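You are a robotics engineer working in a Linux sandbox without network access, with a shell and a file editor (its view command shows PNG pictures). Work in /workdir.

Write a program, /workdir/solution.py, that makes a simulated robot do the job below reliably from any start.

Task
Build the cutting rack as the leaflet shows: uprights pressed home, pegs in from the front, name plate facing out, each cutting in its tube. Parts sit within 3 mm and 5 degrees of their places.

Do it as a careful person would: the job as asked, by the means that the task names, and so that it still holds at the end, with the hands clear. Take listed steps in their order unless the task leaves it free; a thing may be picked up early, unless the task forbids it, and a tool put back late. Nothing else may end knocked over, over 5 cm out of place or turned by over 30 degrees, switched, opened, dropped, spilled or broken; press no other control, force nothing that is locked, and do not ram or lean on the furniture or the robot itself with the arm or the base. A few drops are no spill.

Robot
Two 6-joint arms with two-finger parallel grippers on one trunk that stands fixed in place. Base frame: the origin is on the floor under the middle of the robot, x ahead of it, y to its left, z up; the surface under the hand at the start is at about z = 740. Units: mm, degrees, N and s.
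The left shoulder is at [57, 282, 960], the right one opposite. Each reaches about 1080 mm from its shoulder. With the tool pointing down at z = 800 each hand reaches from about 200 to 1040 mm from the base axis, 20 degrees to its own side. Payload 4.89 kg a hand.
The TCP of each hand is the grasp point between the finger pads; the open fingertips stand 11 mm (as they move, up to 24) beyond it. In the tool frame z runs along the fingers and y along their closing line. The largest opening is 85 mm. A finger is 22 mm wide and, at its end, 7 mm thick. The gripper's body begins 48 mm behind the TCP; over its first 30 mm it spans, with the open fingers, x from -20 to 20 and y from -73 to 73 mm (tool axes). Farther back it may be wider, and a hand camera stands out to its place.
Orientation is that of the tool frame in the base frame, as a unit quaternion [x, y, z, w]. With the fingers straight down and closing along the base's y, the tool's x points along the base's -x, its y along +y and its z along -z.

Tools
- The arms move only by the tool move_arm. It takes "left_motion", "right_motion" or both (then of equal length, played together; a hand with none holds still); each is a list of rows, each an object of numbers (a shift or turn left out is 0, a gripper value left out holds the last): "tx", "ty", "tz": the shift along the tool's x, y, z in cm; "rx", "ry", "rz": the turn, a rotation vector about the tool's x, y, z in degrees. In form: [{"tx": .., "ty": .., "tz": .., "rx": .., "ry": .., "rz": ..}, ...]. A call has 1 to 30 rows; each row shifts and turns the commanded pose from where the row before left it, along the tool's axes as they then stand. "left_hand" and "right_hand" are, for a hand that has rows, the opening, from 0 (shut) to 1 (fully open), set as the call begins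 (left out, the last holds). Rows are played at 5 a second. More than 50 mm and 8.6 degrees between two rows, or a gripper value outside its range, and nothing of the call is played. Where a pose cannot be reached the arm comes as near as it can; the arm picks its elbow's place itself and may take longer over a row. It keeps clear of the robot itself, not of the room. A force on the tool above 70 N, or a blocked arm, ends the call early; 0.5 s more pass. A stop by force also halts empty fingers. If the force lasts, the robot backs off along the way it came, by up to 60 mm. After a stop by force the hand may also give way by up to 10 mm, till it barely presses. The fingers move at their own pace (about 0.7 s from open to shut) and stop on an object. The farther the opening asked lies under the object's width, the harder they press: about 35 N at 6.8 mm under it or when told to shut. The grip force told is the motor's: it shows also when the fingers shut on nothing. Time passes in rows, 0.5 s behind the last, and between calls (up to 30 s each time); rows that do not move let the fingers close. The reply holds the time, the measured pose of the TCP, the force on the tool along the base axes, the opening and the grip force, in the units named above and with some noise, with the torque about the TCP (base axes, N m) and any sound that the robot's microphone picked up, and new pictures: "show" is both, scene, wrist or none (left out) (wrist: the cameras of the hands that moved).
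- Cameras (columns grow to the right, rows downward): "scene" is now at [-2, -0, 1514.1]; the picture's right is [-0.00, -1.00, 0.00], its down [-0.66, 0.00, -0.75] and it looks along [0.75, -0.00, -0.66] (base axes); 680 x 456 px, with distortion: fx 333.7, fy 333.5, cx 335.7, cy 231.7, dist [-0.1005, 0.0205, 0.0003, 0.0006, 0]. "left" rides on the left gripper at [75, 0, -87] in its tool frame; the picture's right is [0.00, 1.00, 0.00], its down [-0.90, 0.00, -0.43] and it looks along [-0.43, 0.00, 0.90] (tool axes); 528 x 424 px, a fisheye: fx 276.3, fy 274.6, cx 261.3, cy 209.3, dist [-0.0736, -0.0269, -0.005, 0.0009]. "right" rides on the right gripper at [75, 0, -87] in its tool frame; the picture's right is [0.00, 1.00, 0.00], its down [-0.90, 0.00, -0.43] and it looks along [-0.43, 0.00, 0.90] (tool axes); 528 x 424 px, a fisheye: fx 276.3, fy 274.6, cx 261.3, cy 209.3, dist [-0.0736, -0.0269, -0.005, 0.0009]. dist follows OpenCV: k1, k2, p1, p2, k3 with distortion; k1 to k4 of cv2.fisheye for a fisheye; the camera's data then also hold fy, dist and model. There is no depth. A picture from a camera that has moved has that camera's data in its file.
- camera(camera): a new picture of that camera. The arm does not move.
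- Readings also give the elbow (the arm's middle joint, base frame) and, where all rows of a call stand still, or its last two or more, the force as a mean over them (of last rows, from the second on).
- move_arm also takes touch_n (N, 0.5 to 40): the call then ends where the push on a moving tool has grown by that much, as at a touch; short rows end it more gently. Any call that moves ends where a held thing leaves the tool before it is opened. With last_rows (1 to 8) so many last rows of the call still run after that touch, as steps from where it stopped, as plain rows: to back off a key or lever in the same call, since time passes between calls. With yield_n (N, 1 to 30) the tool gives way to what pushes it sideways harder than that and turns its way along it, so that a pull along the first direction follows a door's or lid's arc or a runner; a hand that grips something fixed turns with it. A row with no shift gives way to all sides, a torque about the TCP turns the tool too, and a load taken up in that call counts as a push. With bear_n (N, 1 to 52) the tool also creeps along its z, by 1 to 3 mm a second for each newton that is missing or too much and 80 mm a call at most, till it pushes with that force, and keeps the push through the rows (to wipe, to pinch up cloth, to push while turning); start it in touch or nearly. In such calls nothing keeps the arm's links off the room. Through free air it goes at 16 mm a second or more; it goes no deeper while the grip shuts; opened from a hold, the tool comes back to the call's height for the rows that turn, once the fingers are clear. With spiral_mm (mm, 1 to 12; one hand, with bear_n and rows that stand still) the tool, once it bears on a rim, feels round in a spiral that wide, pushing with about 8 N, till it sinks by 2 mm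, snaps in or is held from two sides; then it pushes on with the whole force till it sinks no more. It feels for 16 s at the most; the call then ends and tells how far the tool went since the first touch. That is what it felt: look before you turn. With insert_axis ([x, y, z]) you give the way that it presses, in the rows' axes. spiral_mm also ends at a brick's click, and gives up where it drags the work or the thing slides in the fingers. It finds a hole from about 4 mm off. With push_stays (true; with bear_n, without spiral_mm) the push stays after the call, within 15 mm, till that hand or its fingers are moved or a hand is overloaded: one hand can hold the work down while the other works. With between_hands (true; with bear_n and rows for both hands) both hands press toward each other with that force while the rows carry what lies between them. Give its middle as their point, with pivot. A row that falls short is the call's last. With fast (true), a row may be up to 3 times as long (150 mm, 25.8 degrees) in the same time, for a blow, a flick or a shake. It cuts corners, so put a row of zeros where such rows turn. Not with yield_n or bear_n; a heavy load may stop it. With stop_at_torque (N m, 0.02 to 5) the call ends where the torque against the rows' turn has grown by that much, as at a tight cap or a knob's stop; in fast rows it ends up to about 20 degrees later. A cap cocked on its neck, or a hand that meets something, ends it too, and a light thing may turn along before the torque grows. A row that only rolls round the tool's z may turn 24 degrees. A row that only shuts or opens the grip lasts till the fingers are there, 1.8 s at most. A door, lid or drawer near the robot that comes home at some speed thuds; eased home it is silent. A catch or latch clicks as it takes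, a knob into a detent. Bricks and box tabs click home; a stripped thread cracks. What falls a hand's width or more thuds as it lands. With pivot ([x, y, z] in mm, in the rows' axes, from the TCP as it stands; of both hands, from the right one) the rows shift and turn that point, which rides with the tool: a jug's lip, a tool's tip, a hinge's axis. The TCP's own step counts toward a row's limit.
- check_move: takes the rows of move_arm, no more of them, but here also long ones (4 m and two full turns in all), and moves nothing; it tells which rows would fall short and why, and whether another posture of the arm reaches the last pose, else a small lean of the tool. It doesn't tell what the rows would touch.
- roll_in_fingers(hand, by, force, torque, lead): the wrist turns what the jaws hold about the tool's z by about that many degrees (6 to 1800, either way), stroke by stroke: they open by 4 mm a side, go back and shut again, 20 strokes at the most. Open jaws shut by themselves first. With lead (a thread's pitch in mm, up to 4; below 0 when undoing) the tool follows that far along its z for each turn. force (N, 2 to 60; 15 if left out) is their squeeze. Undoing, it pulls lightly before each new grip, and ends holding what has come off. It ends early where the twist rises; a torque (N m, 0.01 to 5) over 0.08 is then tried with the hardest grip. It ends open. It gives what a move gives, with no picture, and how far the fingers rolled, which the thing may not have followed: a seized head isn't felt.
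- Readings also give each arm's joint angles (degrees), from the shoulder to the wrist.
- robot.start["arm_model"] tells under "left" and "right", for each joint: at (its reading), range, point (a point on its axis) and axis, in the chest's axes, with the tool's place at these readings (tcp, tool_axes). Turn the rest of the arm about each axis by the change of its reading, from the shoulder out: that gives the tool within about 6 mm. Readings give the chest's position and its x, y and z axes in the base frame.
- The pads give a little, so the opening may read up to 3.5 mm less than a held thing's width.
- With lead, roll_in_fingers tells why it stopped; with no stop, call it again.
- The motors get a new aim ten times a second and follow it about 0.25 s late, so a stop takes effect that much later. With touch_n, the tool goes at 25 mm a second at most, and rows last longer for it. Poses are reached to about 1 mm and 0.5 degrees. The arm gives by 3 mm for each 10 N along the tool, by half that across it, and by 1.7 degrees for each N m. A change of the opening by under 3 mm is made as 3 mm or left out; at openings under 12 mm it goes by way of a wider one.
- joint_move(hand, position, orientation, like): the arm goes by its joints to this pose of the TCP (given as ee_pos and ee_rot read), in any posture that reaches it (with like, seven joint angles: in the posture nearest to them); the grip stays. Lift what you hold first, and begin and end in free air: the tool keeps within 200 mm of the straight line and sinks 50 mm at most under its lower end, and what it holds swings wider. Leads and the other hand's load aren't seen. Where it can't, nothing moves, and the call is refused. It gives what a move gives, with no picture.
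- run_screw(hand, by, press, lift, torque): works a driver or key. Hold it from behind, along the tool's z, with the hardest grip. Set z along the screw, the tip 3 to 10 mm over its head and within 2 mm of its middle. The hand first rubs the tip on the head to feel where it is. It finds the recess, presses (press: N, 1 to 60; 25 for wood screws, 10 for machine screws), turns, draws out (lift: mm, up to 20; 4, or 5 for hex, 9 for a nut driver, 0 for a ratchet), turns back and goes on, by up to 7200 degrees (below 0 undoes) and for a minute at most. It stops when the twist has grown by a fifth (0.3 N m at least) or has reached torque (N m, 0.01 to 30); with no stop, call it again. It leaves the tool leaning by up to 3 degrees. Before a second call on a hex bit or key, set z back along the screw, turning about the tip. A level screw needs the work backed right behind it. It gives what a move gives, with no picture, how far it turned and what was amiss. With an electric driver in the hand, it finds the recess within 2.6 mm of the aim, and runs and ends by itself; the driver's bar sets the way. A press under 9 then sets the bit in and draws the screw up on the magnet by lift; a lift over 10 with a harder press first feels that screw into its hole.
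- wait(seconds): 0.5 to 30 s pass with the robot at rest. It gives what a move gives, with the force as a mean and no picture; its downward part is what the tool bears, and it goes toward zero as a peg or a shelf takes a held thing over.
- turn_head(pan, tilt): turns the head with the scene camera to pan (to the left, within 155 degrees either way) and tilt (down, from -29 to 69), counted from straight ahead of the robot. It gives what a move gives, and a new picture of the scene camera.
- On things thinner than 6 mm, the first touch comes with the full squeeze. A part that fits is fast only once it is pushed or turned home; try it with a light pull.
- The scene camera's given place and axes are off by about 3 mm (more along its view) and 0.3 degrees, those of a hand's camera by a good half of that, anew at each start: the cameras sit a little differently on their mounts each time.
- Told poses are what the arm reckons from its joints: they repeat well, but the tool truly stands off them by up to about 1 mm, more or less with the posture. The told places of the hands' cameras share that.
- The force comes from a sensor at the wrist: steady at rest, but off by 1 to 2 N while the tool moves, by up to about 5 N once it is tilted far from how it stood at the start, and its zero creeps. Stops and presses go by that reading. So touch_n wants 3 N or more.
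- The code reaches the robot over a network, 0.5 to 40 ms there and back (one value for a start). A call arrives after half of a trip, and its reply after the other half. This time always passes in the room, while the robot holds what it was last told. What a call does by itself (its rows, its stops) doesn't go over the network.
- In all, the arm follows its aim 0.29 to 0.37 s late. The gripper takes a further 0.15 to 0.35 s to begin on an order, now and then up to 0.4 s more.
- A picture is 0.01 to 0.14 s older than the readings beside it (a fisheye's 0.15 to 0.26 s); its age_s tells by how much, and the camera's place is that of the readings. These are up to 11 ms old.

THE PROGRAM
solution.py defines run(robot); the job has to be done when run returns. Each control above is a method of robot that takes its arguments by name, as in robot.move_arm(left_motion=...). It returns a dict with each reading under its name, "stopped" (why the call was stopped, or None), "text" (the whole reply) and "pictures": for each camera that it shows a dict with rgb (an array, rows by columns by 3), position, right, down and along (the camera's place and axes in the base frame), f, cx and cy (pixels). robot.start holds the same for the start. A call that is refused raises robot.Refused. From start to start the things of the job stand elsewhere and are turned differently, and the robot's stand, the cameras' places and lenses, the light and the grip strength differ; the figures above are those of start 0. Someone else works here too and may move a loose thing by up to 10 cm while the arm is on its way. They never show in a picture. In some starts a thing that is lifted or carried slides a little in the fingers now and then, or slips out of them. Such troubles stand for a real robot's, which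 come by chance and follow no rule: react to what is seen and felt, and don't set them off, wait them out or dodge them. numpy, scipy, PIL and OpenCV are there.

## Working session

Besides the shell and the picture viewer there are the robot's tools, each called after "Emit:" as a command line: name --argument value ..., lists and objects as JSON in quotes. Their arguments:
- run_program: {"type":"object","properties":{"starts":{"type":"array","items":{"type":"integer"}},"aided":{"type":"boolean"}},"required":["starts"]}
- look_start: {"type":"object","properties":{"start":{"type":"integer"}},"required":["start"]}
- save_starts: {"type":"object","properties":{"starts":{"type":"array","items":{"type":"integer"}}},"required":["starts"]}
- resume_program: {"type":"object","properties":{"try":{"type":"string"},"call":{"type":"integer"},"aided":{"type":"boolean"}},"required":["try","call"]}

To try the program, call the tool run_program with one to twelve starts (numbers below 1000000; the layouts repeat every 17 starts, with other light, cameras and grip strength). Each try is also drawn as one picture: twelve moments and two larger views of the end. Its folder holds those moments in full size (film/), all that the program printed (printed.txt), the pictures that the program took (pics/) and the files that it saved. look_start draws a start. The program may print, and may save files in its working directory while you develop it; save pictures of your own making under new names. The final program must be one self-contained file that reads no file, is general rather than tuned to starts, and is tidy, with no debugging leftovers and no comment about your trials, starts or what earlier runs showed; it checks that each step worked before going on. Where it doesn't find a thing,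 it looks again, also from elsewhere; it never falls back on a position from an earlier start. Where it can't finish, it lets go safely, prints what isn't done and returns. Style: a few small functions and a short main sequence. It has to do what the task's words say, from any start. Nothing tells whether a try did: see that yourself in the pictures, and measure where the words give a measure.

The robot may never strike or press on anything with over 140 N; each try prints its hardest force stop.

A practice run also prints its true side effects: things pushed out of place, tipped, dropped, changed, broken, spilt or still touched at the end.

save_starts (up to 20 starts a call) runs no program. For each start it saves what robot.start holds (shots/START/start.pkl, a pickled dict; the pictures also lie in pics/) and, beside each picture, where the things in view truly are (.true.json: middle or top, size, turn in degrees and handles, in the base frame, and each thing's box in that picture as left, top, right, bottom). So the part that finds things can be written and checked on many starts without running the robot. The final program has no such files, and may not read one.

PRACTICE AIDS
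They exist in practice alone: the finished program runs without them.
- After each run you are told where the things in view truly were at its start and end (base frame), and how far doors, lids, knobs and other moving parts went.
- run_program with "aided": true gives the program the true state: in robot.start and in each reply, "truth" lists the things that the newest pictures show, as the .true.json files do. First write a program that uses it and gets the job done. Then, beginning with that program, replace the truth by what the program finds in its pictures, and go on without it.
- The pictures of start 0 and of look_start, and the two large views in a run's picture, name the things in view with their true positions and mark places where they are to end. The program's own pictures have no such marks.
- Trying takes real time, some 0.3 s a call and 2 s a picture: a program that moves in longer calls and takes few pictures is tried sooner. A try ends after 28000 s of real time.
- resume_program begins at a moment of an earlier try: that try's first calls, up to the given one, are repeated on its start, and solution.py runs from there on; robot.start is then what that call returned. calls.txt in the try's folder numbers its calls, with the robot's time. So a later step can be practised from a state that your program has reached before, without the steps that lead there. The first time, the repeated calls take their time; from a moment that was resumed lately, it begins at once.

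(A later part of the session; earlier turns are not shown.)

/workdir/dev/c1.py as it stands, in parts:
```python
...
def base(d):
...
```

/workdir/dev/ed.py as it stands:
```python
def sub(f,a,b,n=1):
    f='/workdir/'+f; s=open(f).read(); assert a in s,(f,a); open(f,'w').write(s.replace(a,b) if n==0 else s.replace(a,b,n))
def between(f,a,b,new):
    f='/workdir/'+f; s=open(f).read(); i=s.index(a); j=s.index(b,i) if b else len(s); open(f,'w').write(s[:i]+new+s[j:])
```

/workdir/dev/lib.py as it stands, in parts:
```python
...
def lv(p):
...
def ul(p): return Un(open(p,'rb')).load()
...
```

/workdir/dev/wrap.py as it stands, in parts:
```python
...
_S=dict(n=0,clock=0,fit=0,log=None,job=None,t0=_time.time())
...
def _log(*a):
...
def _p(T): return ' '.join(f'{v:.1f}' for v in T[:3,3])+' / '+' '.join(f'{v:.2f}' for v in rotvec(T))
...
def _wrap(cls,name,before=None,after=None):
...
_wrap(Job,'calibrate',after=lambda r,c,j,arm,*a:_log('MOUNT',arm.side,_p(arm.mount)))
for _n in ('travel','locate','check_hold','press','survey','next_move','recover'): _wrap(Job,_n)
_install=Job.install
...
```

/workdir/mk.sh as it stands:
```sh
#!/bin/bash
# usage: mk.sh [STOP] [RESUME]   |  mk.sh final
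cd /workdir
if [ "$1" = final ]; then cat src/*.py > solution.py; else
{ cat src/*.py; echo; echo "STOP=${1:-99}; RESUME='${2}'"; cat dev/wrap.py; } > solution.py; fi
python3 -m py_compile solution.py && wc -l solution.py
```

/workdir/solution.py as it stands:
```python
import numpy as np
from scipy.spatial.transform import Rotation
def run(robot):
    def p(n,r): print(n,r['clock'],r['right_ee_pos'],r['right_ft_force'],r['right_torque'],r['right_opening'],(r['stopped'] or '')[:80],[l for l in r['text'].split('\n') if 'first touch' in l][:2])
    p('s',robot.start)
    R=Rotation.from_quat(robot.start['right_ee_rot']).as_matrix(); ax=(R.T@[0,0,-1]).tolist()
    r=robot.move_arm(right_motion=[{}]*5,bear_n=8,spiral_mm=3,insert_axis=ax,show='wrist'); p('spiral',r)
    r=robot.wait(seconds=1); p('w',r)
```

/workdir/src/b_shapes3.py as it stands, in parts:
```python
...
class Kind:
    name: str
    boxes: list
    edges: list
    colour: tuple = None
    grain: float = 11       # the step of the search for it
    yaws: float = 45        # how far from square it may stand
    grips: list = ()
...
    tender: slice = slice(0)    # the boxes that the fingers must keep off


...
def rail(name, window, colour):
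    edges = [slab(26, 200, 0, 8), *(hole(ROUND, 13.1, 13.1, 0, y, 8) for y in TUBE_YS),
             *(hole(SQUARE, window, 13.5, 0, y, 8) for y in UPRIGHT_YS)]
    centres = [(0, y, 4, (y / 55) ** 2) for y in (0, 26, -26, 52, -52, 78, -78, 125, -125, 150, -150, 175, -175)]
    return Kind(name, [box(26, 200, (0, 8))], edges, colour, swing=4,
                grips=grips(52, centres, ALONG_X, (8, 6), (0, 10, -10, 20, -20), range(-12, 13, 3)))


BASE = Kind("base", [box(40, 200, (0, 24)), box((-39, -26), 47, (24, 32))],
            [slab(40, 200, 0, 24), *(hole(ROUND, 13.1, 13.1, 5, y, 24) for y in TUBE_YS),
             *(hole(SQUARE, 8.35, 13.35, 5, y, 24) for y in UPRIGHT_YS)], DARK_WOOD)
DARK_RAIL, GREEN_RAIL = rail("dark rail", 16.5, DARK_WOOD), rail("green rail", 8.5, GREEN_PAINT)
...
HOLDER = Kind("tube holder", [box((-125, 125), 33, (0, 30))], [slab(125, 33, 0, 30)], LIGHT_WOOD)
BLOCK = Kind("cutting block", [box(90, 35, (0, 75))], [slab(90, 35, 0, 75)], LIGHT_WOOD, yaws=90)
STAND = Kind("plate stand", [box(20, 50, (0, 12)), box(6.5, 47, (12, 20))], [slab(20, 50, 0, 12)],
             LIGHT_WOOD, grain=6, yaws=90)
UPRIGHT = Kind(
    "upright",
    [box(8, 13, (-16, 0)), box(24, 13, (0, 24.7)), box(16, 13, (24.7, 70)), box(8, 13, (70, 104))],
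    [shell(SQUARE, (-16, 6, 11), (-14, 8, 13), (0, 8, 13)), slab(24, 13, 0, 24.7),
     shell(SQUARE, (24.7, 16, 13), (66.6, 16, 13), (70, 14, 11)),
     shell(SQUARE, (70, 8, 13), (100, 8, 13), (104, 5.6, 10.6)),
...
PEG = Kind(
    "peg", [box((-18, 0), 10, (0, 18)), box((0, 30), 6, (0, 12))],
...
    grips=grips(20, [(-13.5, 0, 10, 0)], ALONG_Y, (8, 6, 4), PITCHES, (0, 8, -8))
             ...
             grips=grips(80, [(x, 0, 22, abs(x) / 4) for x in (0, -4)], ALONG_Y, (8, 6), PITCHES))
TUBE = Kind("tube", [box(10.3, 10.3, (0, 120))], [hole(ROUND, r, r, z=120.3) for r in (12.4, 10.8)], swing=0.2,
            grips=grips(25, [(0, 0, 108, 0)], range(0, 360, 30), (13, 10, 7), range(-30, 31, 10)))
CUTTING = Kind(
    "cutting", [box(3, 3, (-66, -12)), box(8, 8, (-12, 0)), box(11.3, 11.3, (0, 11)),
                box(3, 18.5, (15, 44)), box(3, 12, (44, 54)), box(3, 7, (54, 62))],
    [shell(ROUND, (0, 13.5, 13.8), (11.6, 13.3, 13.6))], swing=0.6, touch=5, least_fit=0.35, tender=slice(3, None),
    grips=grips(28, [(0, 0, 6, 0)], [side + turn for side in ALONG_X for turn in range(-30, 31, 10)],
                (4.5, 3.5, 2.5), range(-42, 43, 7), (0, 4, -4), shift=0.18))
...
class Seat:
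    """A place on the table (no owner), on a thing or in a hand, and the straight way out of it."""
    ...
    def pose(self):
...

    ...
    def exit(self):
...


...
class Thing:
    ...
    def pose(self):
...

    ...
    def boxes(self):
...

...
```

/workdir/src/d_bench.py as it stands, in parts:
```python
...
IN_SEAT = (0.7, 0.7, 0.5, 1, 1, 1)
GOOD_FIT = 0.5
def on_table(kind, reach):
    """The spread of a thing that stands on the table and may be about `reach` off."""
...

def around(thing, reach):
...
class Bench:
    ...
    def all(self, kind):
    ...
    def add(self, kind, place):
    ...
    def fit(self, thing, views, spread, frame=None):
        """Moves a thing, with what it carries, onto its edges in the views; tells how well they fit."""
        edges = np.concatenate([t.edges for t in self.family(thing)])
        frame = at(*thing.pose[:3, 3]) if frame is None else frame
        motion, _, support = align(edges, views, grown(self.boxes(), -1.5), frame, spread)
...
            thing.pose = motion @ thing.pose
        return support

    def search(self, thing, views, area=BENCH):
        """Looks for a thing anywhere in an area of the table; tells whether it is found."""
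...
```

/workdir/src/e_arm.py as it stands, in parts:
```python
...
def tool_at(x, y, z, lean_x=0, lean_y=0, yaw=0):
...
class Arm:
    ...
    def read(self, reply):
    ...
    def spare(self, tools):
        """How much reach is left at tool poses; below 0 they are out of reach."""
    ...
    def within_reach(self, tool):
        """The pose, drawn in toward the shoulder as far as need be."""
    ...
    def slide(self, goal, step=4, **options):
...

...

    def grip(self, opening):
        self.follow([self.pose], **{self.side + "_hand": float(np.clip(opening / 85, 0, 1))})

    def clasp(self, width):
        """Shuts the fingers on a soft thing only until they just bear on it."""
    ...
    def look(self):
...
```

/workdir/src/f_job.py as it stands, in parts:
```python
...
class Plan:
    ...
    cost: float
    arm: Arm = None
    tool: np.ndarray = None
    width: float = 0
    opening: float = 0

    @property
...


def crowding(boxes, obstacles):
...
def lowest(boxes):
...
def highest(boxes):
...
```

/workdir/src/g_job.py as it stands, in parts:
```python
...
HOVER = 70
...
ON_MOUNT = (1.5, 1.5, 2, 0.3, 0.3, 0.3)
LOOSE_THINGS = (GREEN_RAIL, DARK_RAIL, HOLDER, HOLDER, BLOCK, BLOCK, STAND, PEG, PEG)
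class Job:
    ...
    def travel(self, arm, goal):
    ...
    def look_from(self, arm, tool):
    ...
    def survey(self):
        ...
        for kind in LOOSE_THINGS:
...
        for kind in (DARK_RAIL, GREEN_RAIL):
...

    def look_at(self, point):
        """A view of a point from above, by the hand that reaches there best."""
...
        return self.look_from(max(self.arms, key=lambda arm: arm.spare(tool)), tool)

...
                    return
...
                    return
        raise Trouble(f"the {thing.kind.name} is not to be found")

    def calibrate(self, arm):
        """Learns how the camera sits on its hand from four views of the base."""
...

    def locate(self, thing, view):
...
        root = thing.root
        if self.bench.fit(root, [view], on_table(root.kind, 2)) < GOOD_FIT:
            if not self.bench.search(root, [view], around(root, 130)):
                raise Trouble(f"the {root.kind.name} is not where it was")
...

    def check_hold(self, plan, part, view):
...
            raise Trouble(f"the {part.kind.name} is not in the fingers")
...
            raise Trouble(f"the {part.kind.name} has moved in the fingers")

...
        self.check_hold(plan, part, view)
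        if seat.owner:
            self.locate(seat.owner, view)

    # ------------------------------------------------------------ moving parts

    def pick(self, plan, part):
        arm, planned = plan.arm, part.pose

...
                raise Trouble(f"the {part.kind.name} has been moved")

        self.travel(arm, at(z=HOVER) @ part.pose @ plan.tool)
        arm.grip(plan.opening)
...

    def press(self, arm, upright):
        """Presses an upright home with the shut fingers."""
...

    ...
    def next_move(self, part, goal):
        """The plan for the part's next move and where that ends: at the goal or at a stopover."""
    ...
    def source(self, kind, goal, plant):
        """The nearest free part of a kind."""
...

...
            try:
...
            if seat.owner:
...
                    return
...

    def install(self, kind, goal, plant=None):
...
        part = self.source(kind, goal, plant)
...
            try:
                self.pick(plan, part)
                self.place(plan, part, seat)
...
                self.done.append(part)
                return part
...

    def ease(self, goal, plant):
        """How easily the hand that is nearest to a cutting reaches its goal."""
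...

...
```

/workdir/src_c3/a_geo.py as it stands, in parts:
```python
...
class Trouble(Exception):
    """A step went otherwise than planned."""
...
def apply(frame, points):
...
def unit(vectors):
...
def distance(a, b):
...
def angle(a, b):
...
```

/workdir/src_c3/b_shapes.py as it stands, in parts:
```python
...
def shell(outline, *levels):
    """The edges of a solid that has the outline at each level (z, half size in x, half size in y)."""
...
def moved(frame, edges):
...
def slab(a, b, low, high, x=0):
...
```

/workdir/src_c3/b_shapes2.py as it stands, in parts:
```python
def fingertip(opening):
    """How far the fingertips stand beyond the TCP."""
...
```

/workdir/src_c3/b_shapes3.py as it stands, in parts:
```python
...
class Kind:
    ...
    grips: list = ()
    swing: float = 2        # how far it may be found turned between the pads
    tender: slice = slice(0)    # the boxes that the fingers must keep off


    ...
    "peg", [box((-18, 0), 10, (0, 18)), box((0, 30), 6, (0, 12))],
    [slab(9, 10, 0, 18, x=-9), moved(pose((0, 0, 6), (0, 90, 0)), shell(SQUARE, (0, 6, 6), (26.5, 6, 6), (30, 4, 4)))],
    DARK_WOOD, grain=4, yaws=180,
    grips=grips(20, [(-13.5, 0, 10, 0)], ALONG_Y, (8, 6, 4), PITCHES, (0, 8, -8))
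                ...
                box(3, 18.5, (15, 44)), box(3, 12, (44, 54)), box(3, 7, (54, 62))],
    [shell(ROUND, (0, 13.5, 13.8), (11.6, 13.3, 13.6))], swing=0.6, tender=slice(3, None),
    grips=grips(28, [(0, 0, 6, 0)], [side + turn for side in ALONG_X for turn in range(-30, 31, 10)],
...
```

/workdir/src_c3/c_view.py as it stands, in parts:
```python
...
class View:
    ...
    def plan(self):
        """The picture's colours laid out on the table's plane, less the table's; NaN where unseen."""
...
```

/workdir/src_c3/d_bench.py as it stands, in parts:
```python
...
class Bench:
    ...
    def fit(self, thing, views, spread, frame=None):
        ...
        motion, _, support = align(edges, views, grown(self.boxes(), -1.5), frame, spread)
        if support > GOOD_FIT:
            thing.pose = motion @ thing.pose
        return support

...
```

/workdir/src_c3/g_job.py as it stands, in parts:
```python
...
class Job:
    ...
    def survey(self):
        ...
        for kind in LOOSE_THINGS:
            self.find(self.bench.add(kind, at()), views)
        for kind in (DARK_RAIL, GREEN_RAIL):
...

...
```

```bash
cd /workdir && cp -r src src_c3 && cd dev && cat > e1.py <<'E'
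from ed import *
sub('src/b_shapes3.py','''    [slab(9, 10, 0, 18, x=-9), moved(pose((0, 0, 6), (0, 90, 0)), shell(SQUARE, (0, 6, 6), (26.5, 6, 6), (30, 4, 4)))],
    DARK_WOOD, grain=4, yaws=180,''','''    [slab(8.5, 9.7, 0.3, 17.3, x=-9.4),
     moved(pose((0, 0, 6.1), (0, 90, 0)), shell(SQUARE, (-0.9, 5.9, 5.9), (27.2, 5.9, 5.9), (30, 3.5, 3.5)))],
    DARK_WOOD, grain=4, yaws=180, swing=4, touch=4,''')
sub('src/b_shapes3.py','''    swing: float = 2        # how far it may be found turned between the pads
''','''    swing: float = 1        # how far it may turn as it slides between the pads
    touch: float = 12       # the push that ends a stroke into its seat
''')
sub('src/b_shapes3.py','edges, colour,\n                grips','edges, colour, swing=4,\n                grips')
sub('src/b_shapes3.py','swing=0.6, tender','swing=0.6, touch=5, tender')
sub('src/e_arm.py','''    def grip(self, opening):''','''    def feel_in(self, direction):
        """Feels round for the hole that the held part has just missed."""
        axis = (direction @ self.pose[:3, :3]).tolist()
        rows = {self.side + "_motion": [{"tz": 0.0}] * 5}
        self.read(self.robot.move_arm(**rows, bear_n=8, spiral_mm=3.5, insert_axis=axis))

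    def grip(self, opening):''')
sub('src/f_job.py','''    opening: float = 0

''','''    opening: float = 0

    @property
    def holds(self):
        return self.arm.opening > self.width - 4.5

''')
between('src/g_job.py','    def look_at(self','    def calibrate','''    def look_at(self, point):
        """A view of a point from above, by the hand that reaches there best."""
        tool = tool_at(point[0] - 25, point[1], highest(self.bench.boxes()) + 60, 0, -10)
        return self.look_from(max(self.arms, key=lambda arm: arm.spare(tool)), tool)

    def find(self, thing, views, near):
        """Searches the views for a thing, then the table from close by, beginning near a point."""
        spots = [apply(self.base.pose, np.array((x, y, 0))) for x in (-130, 0, 110) for y in range(-480, 481, 160)]
        for spot in (None, *sorted(spots, key=lambda spot: norm(spot - near))):
            if self.bench.search(thing, views if spot is None else [self.look_at(spot)]):
                if thing.kind in (HOLDER, BLOCK, STAND, DARK_RAIL, GREEN_RAIL):
                    return
                if self.bench.search(thing, [self.look_at(thing.pose[:3, 3])], around(thing, 25)):
                    return
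        raise Trouble(f"the {thing.kind.name} is not to be found")

''')
sub('src/g_job.py','self.find(self.bench.add(kind, at()), views)','self.find(self.bench.add(kind, at()), views, self.base.pose[:3, 3])')
between('src/g_job.py','    def locate(self','    def press','''    def locate(self, thing, view):
        """Measures a thing anew, after the one that it sits on; tells whether it is in its seat."""
        root = thing.root
        if self.bench.fit(root, [view], on_table(root.kind, 2)) < GOOD_FIT:
            if not self.bench.search(root, [view], around(root, 130)):
                raise Trouble(f"the {root.kind.name} is not where it was")
        return thing is root or self.bench.fit(thing, [view], IN_SEAT, thing.pose) > thing.kind.least_fit

    def check_hold(self, plan, part, view):
        """Measures how the part sits in the fingers: as before, or slid down and drooping."""
        if not plan.holds:
            raise Trouble(f"the {part.kind.name} is not in the fingers")
        pads = plan.arm.pose @ at(z=fingertip(plan.width) - 6)
        level = unit(np.cross(pads[:3, 1], -Z))
        pads[:3, 0], pads[:3, 2] = level, np.cross(level, pads[:3, 1])
        before, fits = part.seat, []
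        for spread, doubt in ((STEADY, 0), ((0.6, 0.5, 4, 0.3, part.kind.swing, 0.3), 0.08)):
            part.seat = before
            fits.append((self.bench.fit(part, [view], spread, pads) - doubt, part.seat))
        support, part.seat = max(fits, key=lambda entry: entry[0])
        if support < part.kind.least_fit:
            raise Trouble(f"the {part.kind.name} has moved in the fingers")

    def measure(self, plan, part, seat):
        """Measures the held part and the seat that it is bound for, in one picture."""
        view = plan.arm.look()
        self.check_hold(plan, part, view)
        if seat.owner:
            self.locate(seat.owner, view)

    # ------------------------------------------------------------ moving parts

    def pick(self, plan, part):
        arm, planned = plan.arm, part.pose

        def check_unmoved():
            if not self.locate(part, arm.look()) or distance(planned, part.pose) > 6 or angle(planned, part.pose) > 6:
                raise Trouble(f"the {part.kind.name} has been moved")

        self.travel(arm, at(z=HOVER) @ part.pose @ plan.tool)
        arm.grip(plan.opening)
        check_unmoved()
        self.travel(arm, at(z=HOVER) @ part.pose @ plan.tool)
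        if arm.slide(part.pose @ plan.tool, touch_n=6):
            raise Trouble(f"the fingers met something by the {part.kind.name}")
        check_unmoved()
        if part.kind is CUTTING:
            arm.clasp(plan.width)
        else:
            arm.grip(plan.width - 8)
        held = inv(arm.pose) @ part.pose
        held[1, 3] = inv(plan.tool)[1, 3]
        way, part.seat = part.seat.exit, Seat(arm, held)
        arm.slide(way @ arm.pose, touch_n=25)
        self.check_hold(plan, part, arm.look())

    def place(self, plan, part, seat):
        arm = plan.arm

        def before_seat():
            return seat.exit @ seat.pose @ inv(part.seat.place)

        aside = at(-75) if part.kind in (DARK_RAIL, GREEN_RAIL) and seat.owner is self.base else at()
        for _ in range(3):
            self.travel(arm, aside @ before_seat())
            self.measure(plan, part, seat)
            self.travel(arm, before_seat())
            if self.insert(plan, part, seat):
                break
            arm.slide(pose((before_seat() - arm.pose)[:3, 3]) @ arm.pose, touch_n=25)
        else:
            raise Trouble(f"the {part.kind.name} does not go in")
        part.seat = seat
        self.release(plan)
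        if part.kind is UPRIGHT and seat.owner is self.base:
            self.press(arm, part)
        if not self.locate(part, arm.look()):
            raise Trouble(f"the {part.kind.name} is not seen in its place")

    def insert(self, plan, part, seat):
        """Slides the part into its seat stroke by stroke, looking after each; tells whether it is in."""
        arm, out = plan.arm, unit(seat.exit[:3, 3])
        upward = out[2] > 0.9
        slack = 12 if part.kind is UPRIGHT and seat.owner is self.base else 2

        def short_by(depth):
            return pose(seat.pose[:3, 3] + depth * out - part.pose[:3, 3]) @ arm.pose

        left = norm(seat.way)
        for _ in range(5):
            arm.slide(short_by(-1 if upward else max(-1, left - 28)), 2.5, touch_n=part.kind.touch)
            self.measure(plan, part, seat)
            left = (part.pose - seat.pose)[:3, 3] @ out
            if left < slack:
                return distance(part.pose, pose(left * out) @ seat.pose) < 4
            if upward and part.kind is not CUTTING:
                arm.feel_in(-out)
            elif left > norm(seat.way) - 24:
                break
        return False

    def release(self, plan):
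        plan.arm.grip(plan.opening)
        plan.arm.slide(plan.arm.within_reach(at(z=HOVER) @ plan.arm.pose), 12)

''')
between('src/g_job.py','    def install(self','    def ease','''    def recover(self, plan, part, seats):
        """Frees the hand after a trouble, and finds the part again: in one of the seats or on the table."""
        if part.seat.owner is plan.arm and plan.holds:
            try:
                return self.place(plan, part, seats[0])
            except Trouble:
                if part.seat.owner is plan.arm and plan.holds:
                    plan.arm.slide(at(z=TABLE - lowest(part.boxes) - 5) @ plan.arm.pose, touch_n=4)
        last_seen = part.pose[:3, 3]
        if part.seat.owner is plan.arm:
            part.seat = seats[0]
        self.release(plan)
        for seat in sorted(seats, key=lambda seat: norm(seat.pose[:3, 3] - last_seen)):
            part.seat = seat
            if seat.owner:
                view = self.look_at(seat.pose[:3, 3])
                if self.bench.fit(part.root, [view], on_table(part.root.kind, 2)) < GOOD_FIT:
                    self.find(part.root, [view], last_seen)
                    view = self.look_at(seat.pose[:3, 3])
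                if self.locate(part, view):
                    return
        part.seat = Seat(None, at())
        if not part.kind.colour:
            raise Trouble(f"the {part.kind.name} is lost")
        self.find(part, [self.look_at(last_seen)], last_seen)

    def install(self, kind, goal, plant=None):
        """Brings a part to its place in the rack, setting about it anew after each trouble."""
        part = self.source(kind, goal, plant)
        for _ in range(8):
            origin, (plan, seat) = part.seat, self.next_move(part, goal)
            try:
                self.pick(plan, part)
                self.place(plan, part, seat)
            except Trouble as trouble:
                print(f"{trouble}; trying again".capitalize())
                self.recover(plan, part, [origin, seat])
            if part.seat.owner is goal.owner and distance(part.pose, goal.pose) < 3:
                self.done.append(part)
                return part
        raise Trouble(f"the {kind.name} could not be put in its place")

''')
sub('src/g_job.py','ON_MOUNT =','STEADY = (0.25, 0.5, 0.25, 0.3, 0.3, 0.3)\nON_MOUNT =')
sub('src/b_shapes3.py','    tender: slice','    least_fit: float = 0.5  # the share of its edges that must show\n    tender: slice')
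sub('src/b_shapes3.py','swing=0.6, touch=5,','swing=0.6, touch=5, least_fit=0.35,')
sub('src/d_bench.py','if support > GOOD_FIT:\n            thing.pose','if support > thing.kind.least_fit:\n            thing.pose')
E
python3 e1.py && cat > t8.py <<'E'
# absent support + replay of held fits with the new estimator
from lib import *
import re,collections
D=collections.defaultdict(list)
for s in (1,5,4,6):
  run=f'/workdir/runs/018_start{s}'; L=open(run+'/log.txt').read()
  for i,name in re.findall(r'fit(\d+) v\d+ (tube|green rail|upright|peg|cutting|name plate) sup',L):
    b,t,vi,spread,frame=ul(f'{run}/f{i}.pkl'); v=lv(f'{run}/v{vi[0]}.pkl')
    if name=='peg':
        D['peg present'+('' if t.seat.owner else ' table')].append(b.fit(t,[v],spread,frame))
    if name=='tube' and t.root.kind is BASE and not any(x.seat.owner is t for x in b.things) and not any(isinstance(x.seat.owner,Arm) for x in b.things):
        c=Thing(CUTTING,Seat(t,at(z=120))); b.things.append(c); D['cutting absent'].append(b.fit(c,[v],IN_SEAT,c.pose))
    if name=='green rail' and t.root.kind is BASE and not b.all(TUBE)[0].root.kind is BASE:
        for u in b.all(UPRIGHT):
            if not any(x.seat.owner is u for x in b.things):
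                c=Thing(PEG,Seat(u,at(-8,0,78.2))); b.things.append(c); D['peg absent'].append(b.fit(c,[v],IN_SEAT,c.pose))
        for y in (26,-26):
          if min(distance(x.pose,t.pose@at(0,y,-87)) for x in b.all(TUBE))>200:
            c=Thing(TUBE,Seat(t,at(0,y,-87))); b.things.append(c); D['tube absent'].append(b.fit(c,[v],IN_SEAT,c.pose))
for k,v in D.items(): print(k,np.sort(v))
E
export OMP_NUM_THREADS=1 OPENBLAS_NUM_THREADS=1; python3 t8.py
```

```text
peg absent [0.   0.   0.   0.   0.   0.31 0.45 0.58]
tube absent [0.19 0.33 0.35 0.54]
peg present table [0.78 0.78 0.81 0.83 0.86 0.88 0.89 0.9  0.9  0.91 0.91 0.93 0.93 0.94 0.95 0.95 0.95 0.96 0.98]
peg present [0.16 0.61 0.71 0.73 0.73 0.78 0.8  0.93]
cutting absent [0.15 0.19 0.21 0.21 0.25 0.27 0.28 0.31 0.34 0.37 0.42 0.43 0.52]
```

```bash
cd /workdir/dev && cat > e2.py <<'E'
from ed import *
sub('src/b_shapes3.py','z=120.3) for r in (12.4, 10.8)], swing=0.2,','z=120.3) for r in (12.4, 10.8)], swing=0.2, least_fit=0.65,')
sub('dev/wrap.py',"for _n in ('travel','locate','check_hold','press','survey','next_move','recover'): _wrap(Job,_n)",
"""for _n in ('travel','locate','check_hold','press','survey','next_move','find'): _wrap(Job,_n)
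_wrap(Job,'recover',lambda j,p,part,*a:_log('RECOVER',part.kind.name),lambda r,c,j,p,part,*a:_log('RECOVERED',part.seat.owner and part.seat.owner.kind.name,_p(part.pose)))
_wrap(Arm,'feel_in',after=lambda r,c,a,*_:_log('SPIRAL',[l for l in _S['text'].split(chr(10)) if 'first touch' in l],(_S['rep']['stopped'] or '')[28:90]))""")
E
python3 e2.py; cd ..; cat > ev.sh <<'E'
#!/bin/bash
# events of a run
for f in /workdir/runs/$1*/log.txt; do echo "## $(basename $(dirname $f)) steps $(grep -c '=== STEP' $f) $(tail -1 $f)"; grep 'TROUBLE\|RECOVER\|SPIRAL\|!! [a-z]\|thud\|Error' $f | grep -v 'it sank and' | cut -c1-${2:-140}; done
E
chmod +x ev.sh; ./mk.sh
```

```text
1165 solution.py
```

Emit:
run_program --starts '[7,8,9,10,11,12,13,14]'

```text
start 7: the program ran to its end; ended at 896 s after 545 calls; force stops 0; side effects: none; picture: runs/021_start7/film.png
truly, at the start (base frame, mm): rack base middle [788.0, 146.0, 756.0], turned -92.0 degrees; locking peg middle [692.0, 514.0, 749.0], turned -95.0 degrees; locking peg middle [673.0, 587.0, 749.0], turned 75.0 degrees; dark rail middle [679.0, 143.0, 756.0], turned -90.0 degrees; green rail middle [918.0, 141.0, 756.0], turned -100.0 degrees; rooting tube middle [688.0, 418.0, 808.0], turned -88.0 degrees; pothos cutting middle [736.0, -248.0, 812.0], turned -89.0 degrees; rooting tube middle [743.0, 419.0, 808.0], turned -88.0 degrees; inch plant cutting middle [909.0, 518.0, 812.0], turned -114.0 degrees; rooting tube middle [798.0, 421.0, 808.0], turned -88.0 degrees; coleus cutting middle [800.0, 568.0, 812.0], turned -114.0 degrees; rooting tube middle [674.0, -120.0, 808.0], turned -90.0 degrees; pothos cutting middle [856.0, -245.0, 812.0], turned -89.0 degrees; rooting tube middle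 [729.0, -119.0, 808.0], turned -90.0 degrees; inch plant cutting middle [854.0, 543.0, 812.0], turned -114.0 degrees; rooting tube middle [784.0, -119.0, 808.0], turned -90.0 degrees
truly, at the end (base frame, mm): rack base middle [788.0, 146.0, 756.0], turned -92.0 degrees; locking peg middle [797.0, 320.0, 851.0], turned -92.0 degrees; locking peg middle [785.0, -29.0, 851.0], turned -92.0 degrees; dark rail middle [793.0, 145.0, 793.0], turned -92.0 degrees; green rail middle [793.0, 145.0, 838.0], turned -92.0 degrees; rooting tube middle [794.0, 171.0, 807.0], turned -92.0 degrees; pothos cutting middle [799.0, 276.0, 864.0], turned -92.0 degrees; rooting tube middle [796.0, 224.0, 807.0], turned -92.0 degrees; inch plant cutting middle [797.0, 223.0, 864.0], turned -93.0 degrees; rooting tube middle [799.0, 275.0, 807.0], turned -93.0 degrees; coleus cutting middle [789.0, 15.0, 864.0], turned -92.0 degrees; rooting tube middle [788.0, 15.0, 807.0], turned -92.0 degrees; pothos cutting middle [792.0, 119.0, 864.0], turned -92.0 degrees; rooting tube middle [790.0, 67.0, 807.0], turned -92.0 degrees; inch plant cutting middle [790.0, 66.0, 864.0], turned -92.0 degrees; rooting tube middle [792.0, 119.0, 807.0], turned -92.0 degrees

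start 8: the program ran to its end; ended at 1039 s after 641 calls; force stops 0; side effects: none; picture: runs/021_start8/film.png
truly, at the start (base frame, mm): rack base middle [866.0, -14.0, 756.0], turned -92.0 degrees; locking peg middle [698.0, 347.0, 749.0], turned -110.0 degrees; locking peg middle [732.0, 450.0, 749.0], turned -112.0 degrees; dark rail middle [715.0, 2.0, 756.0], turned -87.0 degrees; green rail middle [972.0, -9.0, 756.0], turned -85.0 degrees; rooting tube middle [760.0, 267.0, 808.0], turned -93.0 degrees; pothos cutting middle [879.0, -355.0, 812.0], turned -101.0 degrees; rooting tube middle [815.0, 264.0, 808.0], turned -93.0 degrees; inch plant cutting middle [941.0, 431.0, 812.0], turned -55.0 degrees; rooting tube middle [870.0, 261.0, 808.0], turned -93.0 degrees; coleus cutting middle [843.0, 363.0, 812.0], turned -55.0 degrees; rooting tube middle [730.0, -265.0, 808.0], turned -90.0 degrees; pothos cutting middle [997.0, -378.0, 812.0], turned -101.0 degrees; rooting tube middle [785.0, -265.0, 808.0], turned -90.0 degrees; inch plant cutting middle [892.0, 397.0, 812.0], turned -55.0 degrees; rooting tube middle [840.0, -265.0, 808.0], turned -90.0 degrees
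truly, at the end (base frame, mm): rack base middle [866.0, -14.0, 756.0], turned -92.0 degrees; locking peg middle [875.0, 161.0, 851.0], turned -92.0 degrees; locking peg middle [862.0, -189.0, 851.0], turned -93.0 degrees; dark rail middle [871.0, -14.0, 793.0], turned -92.0 degrees; green rail middle [871.0, -14.0, 838.0], turned -92.0 degrees; rooting tube middle [866.0, -144.0, 807.0], turned -91.0 degrees; pothos cutting middle [875.0, 115.0, 864.0], turned -91.0 degrees; rooting tube middle [873.0, 63.0, 807.0], turned -91.0 degrees; inch plant cutting middle [874.0, 63.0, 864.0], turned -92.0 degrees; rooting tube middle [875.0, 116.0, 807.0], turned -91.0 degrees; coleus cutting middle [866.0, -143.0, 864.0], turned -93.0 degrees; rooting tube middle [868.0, -93.0, 807.0], turned -92.0 degrees; pothos cutting middle [869.0, -41.0, 864.0], turned -92.0 degrees; rooting tube middle [870.0, -41.0, 807.0], turned -91.0 degrees; inch plant cutting middle [868.0, -92.0, 864.0], turned -92.0 degrees; rooting tube middle [872.0, 11.0, 807.0], turned -92.0 degrees
The base is not where it was; trying again
The green rail is not in the fingers; trying again
The tube has moved in the fingers; trying again

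start 9: the program ran to its end; ended at 1044 s after 627 calls; force stops 0; side effects: none; picture: runs/021_start9/film.png
truly, at the start (base frame, mm): rack base middle [796.0, 43.0, 756.0], turned -95.0 degrees; locking peg middle [710.0, 388.0, 749.0], turned -85.0 degrees; locking peg middle [679.0, 439.0, 749.0], turned -95.0 degrees; dark rail middle [685.0, 50.0, 756.0], turned -90.0 degrees; green rail middle [954.0, 10.0, 756.0], turned -96.0 degrees; rooting tube middle [666.0, 305.0, 808.0], turned -86.0 degrees; pothos cutting middle [854.0, -323.0, 812.0], turned -90.0 degrees; rooting tube middle [721.0, 308.0, 808.0], turned -86.0 degrees; inch plant cutting middle [884.0, 455.0, 812.0], turned -99.0 degrees; rooting tube middle [775.0, 312.0, 808.0], turned -86.0 degrees; coleus cutting middle [765.0, 474.0, 812.0], turned -99.0 degrees; rooting tube middle [642.0, -215.0, 808.0], turned -88.0 degrees; pothos cutting middle [974.0, -324.0, 812.0], turned -90.0 degrees; rooting tube middle [697.0, -213.0, 808.0], turned -88.0 degrees; inch plant cutting middle [825.0, 465.0, 812.0], turned -99.0 degrees; rooting tube middle [752.0, -211.0, 808.0], turned -88.0 degrees
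truly, at the end (base frame, mm): rack base middle [796.0, 43.0, 756.0], turned -95.0 degrees; locking peg middle [815.0, 217.0, 851.0], turned -96.0 degrees; locking peg middle [782.0, -131.0, 851.0], turned -95.0 degrees; dark rail middle [801.0, 43.0, 793.0], turned -95.0 degrees; green rail middle [801.0, 43.0, 838.0], turned -95.0 degrees; rooting tube middle [804.0, 69.0, 807.0], turned -95.0 degrees; pothos cutting middle [812.0, 172.0, 864.0], turned -95.0 degrees; rooting tube middle [809.0, 120.0, 807.0], turned -95.0 degrees; inch plant cutting middle [808.0, 120.0, 864.0], turned -96.0 degrees; rooting tube middle [813.0, 172.0, 807.0], turned -96.0 degrees; coleus cutting middle [789.0, -86.0, 864.0], turned -96.0 degrees; rooting tube middle [789.0, -87.0, 807.0], turned -95.0 degrees; pothos cutting middle [800.0, 17.0, 864.0], turned -96.0 degrees; rooting tube middle [794.0, -34.0, 807.0], turned -95.0 degrees; inch plant cutting middle [794.0, -34.0, 864.0], turned -95.0 degrees; rooting tube middle [799.0, 17.0, 807.0], turned -95.0 degrees
The peg does not go in; trying again

start 10: the program ran to its end; ended at 1039 s after 632 calls; force stops 0; side effects: none; picture: runs/021_start10/film.png
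truly, at the start (base frame, mm): rack base middle [854.0, 4.0, 756.0], turned -98.0 degrees; locking peg middle [810.0, 408.0, 749.0], turned -101.0 degrees; locking peg middle [707.0, 337.0, 749.0], turned -55.0 degrees; dark rail middle [720.0, 6.0, 756.0], turned -92.0 degrees; green rail middle [979.0, 16.0, 756.0], turned -89.0 degrees; rooting tube middle [730.0, 265.0, 808.0], turned -90.0 degrees; pothos cutting middle [822.0, -411.0, 812.0], turned -77.0 degrees; rooting tube middle [785.0, 265.0, 808.0], turned -90.0 degrees; inch plant cutting middle [1031.0, 382.0, 812.0], turned -79.0 degrees; rooting tube middle [840.0, 265.0, 808.0], turned -90.0 degrees; coleus cutting middle [913.0, 360.0, 812.0], turned -79.0 degrees; rooting tube middle [777.0, -255.0, 808.0], turned -96.0 degrees; pothos cutting middle [939.0, -384.0, 812.0], turned -77.0 degrees; rooting tube middle [832.0, -260.0, 808.0], turned -96.0 degrees; inch plant cutting middle [972.0, 371.0, 812.0], turned -79.0 degrees; rooting tube middle [886.0, -266.0, 808.0], turned -96.0 degrees
truly, at the end (base frame, mm): rack base middle [854.0, 4.0, 756.0], turned -98.0 degrees; locking peg middle [810.0, 408.0, 749.0], turned -101.0 degrees; locking peg middle [705.0, 335.0, 749.0], turned -57.0 degrees; dark rail middle [859.0, 3.0, 793.0], turned -98.0 degrees; green rail middle [859.0, 3.0, 838.0], turned -98.0 degrees; rooting tube middle [730.0, 265.0, 808.0], turned -89.0 degrees; pothos cutting middle [822.0, -411.0, 812.0], turned -77.0 degrees; rooting tube middle [785.0, 265.0, 808.0], turned -90.0 degrees; inch plant cutting middle [1031.0, 382.0, 812.0], turned -79.0 degrees; rooting tube middle [840.0, 265.0, 808.0], turned -90.0 degrees; coleus cutting middle [913.0, 360.0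, 812.0], turned -79.0 degrees; rooting tube middle [777.0, -255.0, 808.0], turned -96.0 degrees; pothos cutting middle [939.0, -384.0, 812.0], turned -77.0 degrees; rooting tube middle [832.0, -260.0, 808.0], turned -96.0 degrees; inch plant cutting middle [972.0, 371.0, 812.0], turned -79.0 degrees; rooting tube middle [886.0, -266.0, 808.0], turned -96.0 degrees
The peg does not go in; trying again
The peg does not go in; trying again
The peg does not go in; trying again
The peg does not go in; trying again
The peg does not go in; trying again
The peg does not go in; trying again
The peg does not go in; trying again
The peg does not go in; trying again
<run_path>.Trouble: the peg could not be put in its place

start 11: the program ran to its end; ended at 1122 s after 698 calls; force stops 0; side effects: none; picture: runs/021_start11/film.png
truly, at the start (base frame, mm): rack base middle [845.0, -63.0, 756.0], turned -90.0 degrees; locking peg middle [709.0, 277.0, 749.0], turned -89.0 degrees; locking peg middle [738.0, 367.0, 749.0], turned 2.0 degrees; dark rail middle [741.0, -50.0, 756.0], turned -90.0 degrees; green rail middle [1012.0, -62.0, 756.0], turned -92.0 degrees; rooting tube middle [737.0, 206.0, 808.0], turned -88.0 degrees; pothos cutting middle [832.0, -463.0, 812.0], turned -81.0 degrees; rooting tube middle [792.0, 208.0, 808.0], turned -88.0 degrees; inch plant cutting middle [936.0, 336.0, 812.0], turned -98.0 degrees; rooting tube middle [847.0, 209.0, 808.0], turned -88.0 degrees; coleus cutting middle [817.0, 353.0, 812.0], turned -98.0 degrees; rooting tube middle [731.0, -316.0, 808.0], turned -90.0 degrees; pothos cutting middle [951.0, -445.0, 812.0], turned -81.0 degrees; rooting tube middle [786.0, -316.0, 808.0], turned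 -90.0 degrees; inch plant cutting middle [877.0, 344.0, 812.0], turned -98.0 degrees; rooting tube middle [841.0, -316.0, 808.0], turned -90.0 degrees
truly, at the end (base frame, mm): rack base middle [846.0, -64.0, 756.0], turned -90.0 degrees; locking peg middle [846.0, 112.0, 851.0], turned -90.0 degrees; locking peg middle [849.0, -239.0, 851.0], turned -90.0 degrees; dark rail middle [850.0, -63.0, 793.0], turned -90.0 degrees; green rail middle [850.0, -63.0, 838.0], turned -90.0 degrees; rooting tube middle [850.0, -37.0, 807.0], turned -89.0 degrees; pothos cutting middle [850.0, 66.0, 864.0], turned -89.0 degrees; rooting tube middle [849.0, 14.0, 807.0], turned -89.0 degrees; inch plant cutting middle [849.0, 14.0, 864.0], turned -89.0 degrees; rooting tube middle [850.0, 66.0, 807.0], turned -90.0 degrees; coleus cutting middle [851.0, -193.0, 864.0], turned -90.0 degrees; rooting tube middle [851.0, -193.0, 807.0], turned -89.0 degrees; pothos cutting middle [850.0, -89.0, 864.0], turned -89.0 degrees; rooting tube middle [850.0, -141.0, 807.0], turned -89.0 degrees; inch plant cutting middle [850.0, -141.0, 864.0], turned -90.0 degrees; rooting tube middle [850.0, -89.0, 807.0], turned -90.0 degrees
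The peg is not where it was; trying again
The peg does not go in; trying again

start 12: the program ran to its end; ended at 914 s after 550 calls; force stops 0; side effects: none; picture: runs/021_start12/film.png
truly, at the start (base frame, mm): rack base middle [817.0, 39.0, 756.0], turned -90.0 degrees; locking peg middle [649.0, 336.0, 749.0], turned -82.0 degrees; locking peg middle [661.0, 475.0, 749.0], turned -73.0 degrees; dark rail middle [682.0, 37.0, 756.0], turned -94.0 degrees; green rail middle [958.0, 39.0, 756.0], turned -92.0 degrees; rooting tube middle [728.0, 331.0, 808.0], turned -98.0 degrees; pothos cutting middle [835.0, -336.0, 812.0], turned -108.0 degrees; rooting tube middle [782.0, 324.0, 808.0], turned -98.0 degrees; inch plant cutting middle [886.0, 448.0, 812.0], turned -99.0 degrees; rooting tube middle [837.0, 316.0, 808.0], turned -98.0 degrees; coleus cutting middle [768.0, 467.0, 812.0], turned -99.0 degrees; rooting tube middle [684.0, -216.0, 808.0], turned -91.0 degrees; pothos cutting middle [949.0, -373.0, 812.0], turned -108.0 degrees; rooting tube middle [739.0, -217.0, 808.0], turned -91.0 degrees; inch plant cutting middle [827.0, 457.0, 812.0], turned -99.0 degrees; rooting tube middle [794.0, -218.0, 808.0], turned -91.0 degrees
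truly, at the end (base frame, mm): rack base middle [817.0, 39.0, 756.0], turned -90.0 degrees; locking peg middle [821.0, 213.0, 851.0], turned -91.0 degrees; locking peg middle [818.0, -137.0, 851.0], turned -90.0 degrees; dark rail middle [822.0, 39.0, 793.0], turned -90.0 degrees; green rail middle [822.0, 38.0, 838.0], turned -90.0 degrees; rooting tube middle [822.0, 64.0, 807.0], turned -90.0 degrees; pothos cutting middle [823.0, 168.0, 864.0], turned -90.0 degrees; rooting tube middle [823.0, 117.0, 807.0], turned -90.0 degrees; inch plant cutting middle [823.0, 117.0, 864.0], turned -90.0 degrees; rooting tube middle [823.0, 168.0, 807.0], turned -90.0 degrees; coleus cutting middle [820.0, -91.0, 864.0], turned -91.0 degrees; rooting tube middle [821.0, -92.0, 807.0], turned -90.0 degrees; pothos cutting middle [821.0, 12.0, 864.0], turned -90.0 degrees; rooting tube middle [821.0, -39.0, 807.0], turned -90.0 degrees; inch plant cutting middle [821.0, -39.0, 864.0], turned -90.0 degrees; rooting tube middle [822.0, 12.0, 807.0], turned -91.0 degrees
The base is not where it was; trying again

start 13: the program ran to its end; ended at 896 s after 569 calls; force stops 1, the hardest at 76 N; side effects: none; picture: runs/021_start13/film.png
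truly, at the start (base frame, mm): rack base middle [835.0, 8.0, 756.0], turned -93.0 degrees; locking peg middle [725.0, 343.0, 749.0], turned -103.0 degrees; locking peg middle [739.0, 433.0, 749.0], turned -83.0 degrees; dark rail middle [734.0, 11.0, 756.0], turned -88.0 degrees; green rail middle [978.0, -16.0, 756.0], turned -88.0 degrees; rooting tube middle [730.0, 265.0, 808.0], turned -90.0 degrees; pothos cutting middle [880.0, -361.0, 812.0], turned -105.0 degrees; rooting tube middle [785.0, 265.0, 808.0], turned -90.0 degrees; inch plant cutting middle [975.0, 417.0, 812.0], turned -66.0 degrees; rooting tube middle [840.0, 265.0, 808.0], turned -90.0 degrees; coleus cutting middle [865.0, 369.0, 812.0], turned -66.0 degrees; rooting tube middle [728.0, -271.0, 808.0], turned -89.0 degrees; pothos cutting middle [996.0, -392.0, 812.0], turned -105.0 degrees; rooting tube middle [783.0, -270.0, 808.0], turned -89.0 degrees; inch plant cutting middle [920.0, 393.0, 812.0], turned -66.0 degrees; rooting tube middle [837.0, -268.0, 808.0], turned -89.0 degrees
truly, at the end (base frame, mm): rack base middle [835.0, 8.0, 756.0], turned -93.0 degrees; locking peg middle [846.0, 183.0, 851.0], turned -92.0 degrees; locking peg middle [830.0, -167.0, 851.0], turned -93.0 degrees; dark rail middle [841.0, 8.0, 793.0], turned -93.0 degrees; green rail middle [840.0, 8.0, 838.0], turned -93.0 degrees; rooting tube middle [842.0, 34.0, 807.0], turned -93.0 degrees; pothos cutting middle [846.0, 137.0, 864.0], turned -92.0 degrees; rooting tube middle [844.0, 86.0, 807.0], turned -93.0 degrees; inch plant cutting middle [975.0, 417.0, 812.0], turned -66.0 degrees; rooting tube middle [847.0, 137.0, 807.0], turned -93.0 degrees; coleus cutting middle [834.0, -121.0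, 864.0], turned -93.0 degrees; rooting tube middle [834.0, -122.0, 807.0], turned -93.0 degrees; pothos cutting middle [996.0, -392.0, 812.0], turned -105.0 degrees; rooting tube middle [837.0, -70.0, 807.0], turned -91.0 degrees; inch plant cutting middle [837.0, -69.0, 864.0], turned -93.0 degrees; rooting tube middle [840.0, -18.0, 807.0], turned -92.0 degrees
A move ended early: stopped in row 24 (right hand): the force on the tool passed its limit at 76 n (the readings are from after the stop); the commanded pose is now the measured one; trying again
The cutting is not seen in its place; trying again
The cutting has been moved; trying again
The cutting has been moved; trying again
The cutting has been moved; trying again
The cutting has been moved; trying again
The cutting has been moved; trying again
The cutting has been moved; trying again
The cutting has been moved; trying again
<run_path>.Trouble: the cutting could not be put in its place

start 14: the program ran to its end; ended at 950 s after 563 calls; force stops 0; side effects: none; picture: runs/021_start14/film.png
truly, at the start (base frame, mm): rack base middle [732.0, 107.0, 756.0], turned -92.0 degrees; locking peg middle [617.0, 412.0, 749.0], turned -124.0 degrees; locking peg middle [608.0, 474.0, 749.0], turned -104.0 degrees; dark rail middle [630.0, 105.0, 756.0], turned -89.0 degrees; green rail middle [860.0, 99.0, 756.0], turned -81.0 degrees; rooting tube middle [693.0, 367.0, 808.0], turned -88.0 degrees; pothos cutting middle [762.0, -308.0, 812.0], turned -92.0 degrees; rooting tube middle [748.0, 369.0, 808.0], turned -88.0 degrees; inch plant cutting middle [822.0, 504.0, 812.0], turned -87.0 degrees; rooting tube middle [803.0, 370.0, 808.0], turned -88.0 degrees; coleus cutting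 middle [702.0, 497.0, 812.0], turned -87.0 degrees; rooting tube middle [753.0, -167.0, 808.0], turned -98.0 degrees; pothos cutting middle [882.0, -313.0, 812.0], turned -92.0 degrees; rooting tube middle [808.0, -174.0, 808.0], turned -98.0 degrees; inch plant cutting middle [762.0, 500.0, 812.0], turned -87.0 degrees; rooting tube middle [863.0, -181.0, 808.0], turned -98.0 degrees
truly, at the end (base frame, mm): rack base middle [732.0, 107.0, 756.0], turned -92.0 degrees; locking peg middle [741.0, 282.0, 851.0], turned -92.0 degrees; locking peg middle [726.0, -68.0, 851.0], turned -92.0 degrees; dark rail middle [736.0, 107.0, 793.0], turned -92.0 degrees; green rail middle [736.0, 107.0, 838.0], turned -92.0 degrees; rooting tube middle [739.0, 185.0, 807.0], turned -98.0 degrees; pothos cutting middle [742.0, 236.0, 864.0], turned -92.0 degrees; rooting tube middle [742.0, 236.0, 807.0], turned -92.0 degrees; inch plant cutting middle [739.0, 185.0, 864.0], turned -93.0 degrees; rooting tube middle [737.0, 132.0, 807.0], turned -92.0 degrees; coleus cutting middle [730.0, -23.0, 864.0], turned -92.0 degrees; rooting tube middle [735.0, 81.0, 807.0], turned -92.0 degrees; pothos cutting middle [735.0, 81.0, 864.0], turned -92.0 degrees; rooting tube middle [733.0, 29.0, 807.0], turned -92.0 degrees; inch plant cutting middle [733.0, 29.0, 864.0], turned -92.0 degrees; rooting tube middle [730.0, -23.0, 807.0], turned -90.0 degrees
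The upright has moved in the fingers; trying again
```

```bash
cd /workdir && ./ev.sh 021 130 | awk '!/start10/ || 1' | awk '/^## /{n=0} {if (n++<11) print}'
```

```text
## 021_start10 steps 5 [632|1039] END real 1277
[202|312] TROUBLE in place : the peg does not go in
[202|312] RECOVER peg
[213|326] RECOVERED None 702.7 332.0 740.0 / 0.00 0.00 34.69
[249|366] TROUBLE in place : the peg does not go in
[249|366] RECOVER peg
[257|393] SPIRAL ['the left tool went since the first touch: [-2.0, 0.4, -0.4]'] 
[264|399] RECOVERED None 700.8 331.3 740.0 / 0.00 0.00 33.98
[300|435] TROUBLE in place : the peg does not go in
[300|435] RECOVER peg
[311|448] RECOVERED None 701.3 330.8 740.0 / 0.00 0.00 34.07
## 021_start11 steps 19 [698|1122] END real 1302
[188|316] TROUBLE in locate : the peg is not where it was
[188|316] RECOVER peg
[196|326] RECOVERED None 724.0 268.1 740.0 / 0.00 0.00 92.35
[256|410] TROUBLE in place : the peg does not go in
[256|410] RECOVER peg
[267|426] RECOVERED None 694.6 83.9 740.0 / 0.00 0.00 -1.20
## 021_start12 steps 19 [550|914] END real 1082
[280|471] SPIRAL ['the left tool went since the first touch: [-0.9, 2.2, -0.6]'] 
[544|901] TROUBLE in locate : the base is not where it was
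[544|901] RECOVER cutting
[549|908] RECOVERED tube 822.1 116.4 867.7 / -0.15 0.11 -0.23
## 021_start13 steps 16 [569|896] END real 1057
[228|366]   !! stopped in row 24 (right hand): the force on the tool passed its limit at 76 N (the readings are from after the sto
[228|366] TROUBLE in travel : a move ended early: stopped in row 24 (right hand): the force on the tool passed its limit at 76 N (
[228|366] RECOVER name plate
[239|380] RECOVERED plate stand 739.1 -383.0 751.9 / -0.01 -0.07 24.77
[385|624] SPIRAL ['the right tool went since the first touch: [0.7, -0.1, -0.3]'] 
[496|798] TROUBLE in place : the cutting is not seen in its place
[496|798] RECOVER cutting
[506|822] RECOVERED cutting block 920.1 393.1 815.0 / -0.01 -0.06 23.98
[510|827] TROUBLE in pick : the cutting has been moved
[510|827] RECOVER cutting
## 021_start14 steps 19 [563|950] END real 1136
[59|109] TROUBLE in check_hold : the upright has moved in the fingers
[59|109] RECOVER upright
[62|111] TROUBLE in check_hold : the upright has moved in the fingers
[68|118] RECOVERED tube holder 877.2 372.3 770.0 / 0.05 -0.02 1.61
[393|659] SPIRAL ['the right tool went since the first touch: [-2.1, 0.0, -1.3]'] 
## 021_start7 steps 19 [545|896] END real 1086
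## 021_start8 steps 19 [641|1039] END real 1199
[126|217] TROUBLE in locate : the base is not where it was
[126|217] RECOVER dark rail
[126|217] TROUBLE in travel : there is no free way for the hand
[132|225] RECOVERED base 870.8 -14.8 788.9 / 0.09 0.28 -2.23
[142|242]   !! stopped in row 8 (right hand): the held thing left the tool; the commanded pose is now the measured one | []
[144|243] TROUBLE in check_hold : the green rail is not in the fingers
[144|243] RECOVER green rail
[152|254] RECOVERED None 973.0 -10.4 752.0 / 0.00 0.00 5.17
[410|658] TROUBLE in check_hold : the tube has moved in the fingers
[410|658] RECOVER tube
## 021_start9 steps 19 [627|1044] END real 1203
[221|361] TROUBLE in place : the peg does not go in
[221|361] RECOVER peg
[232|378] RECOVERED None 674.7 439.6 740.0 / 0.00 0.00 -3.97
```

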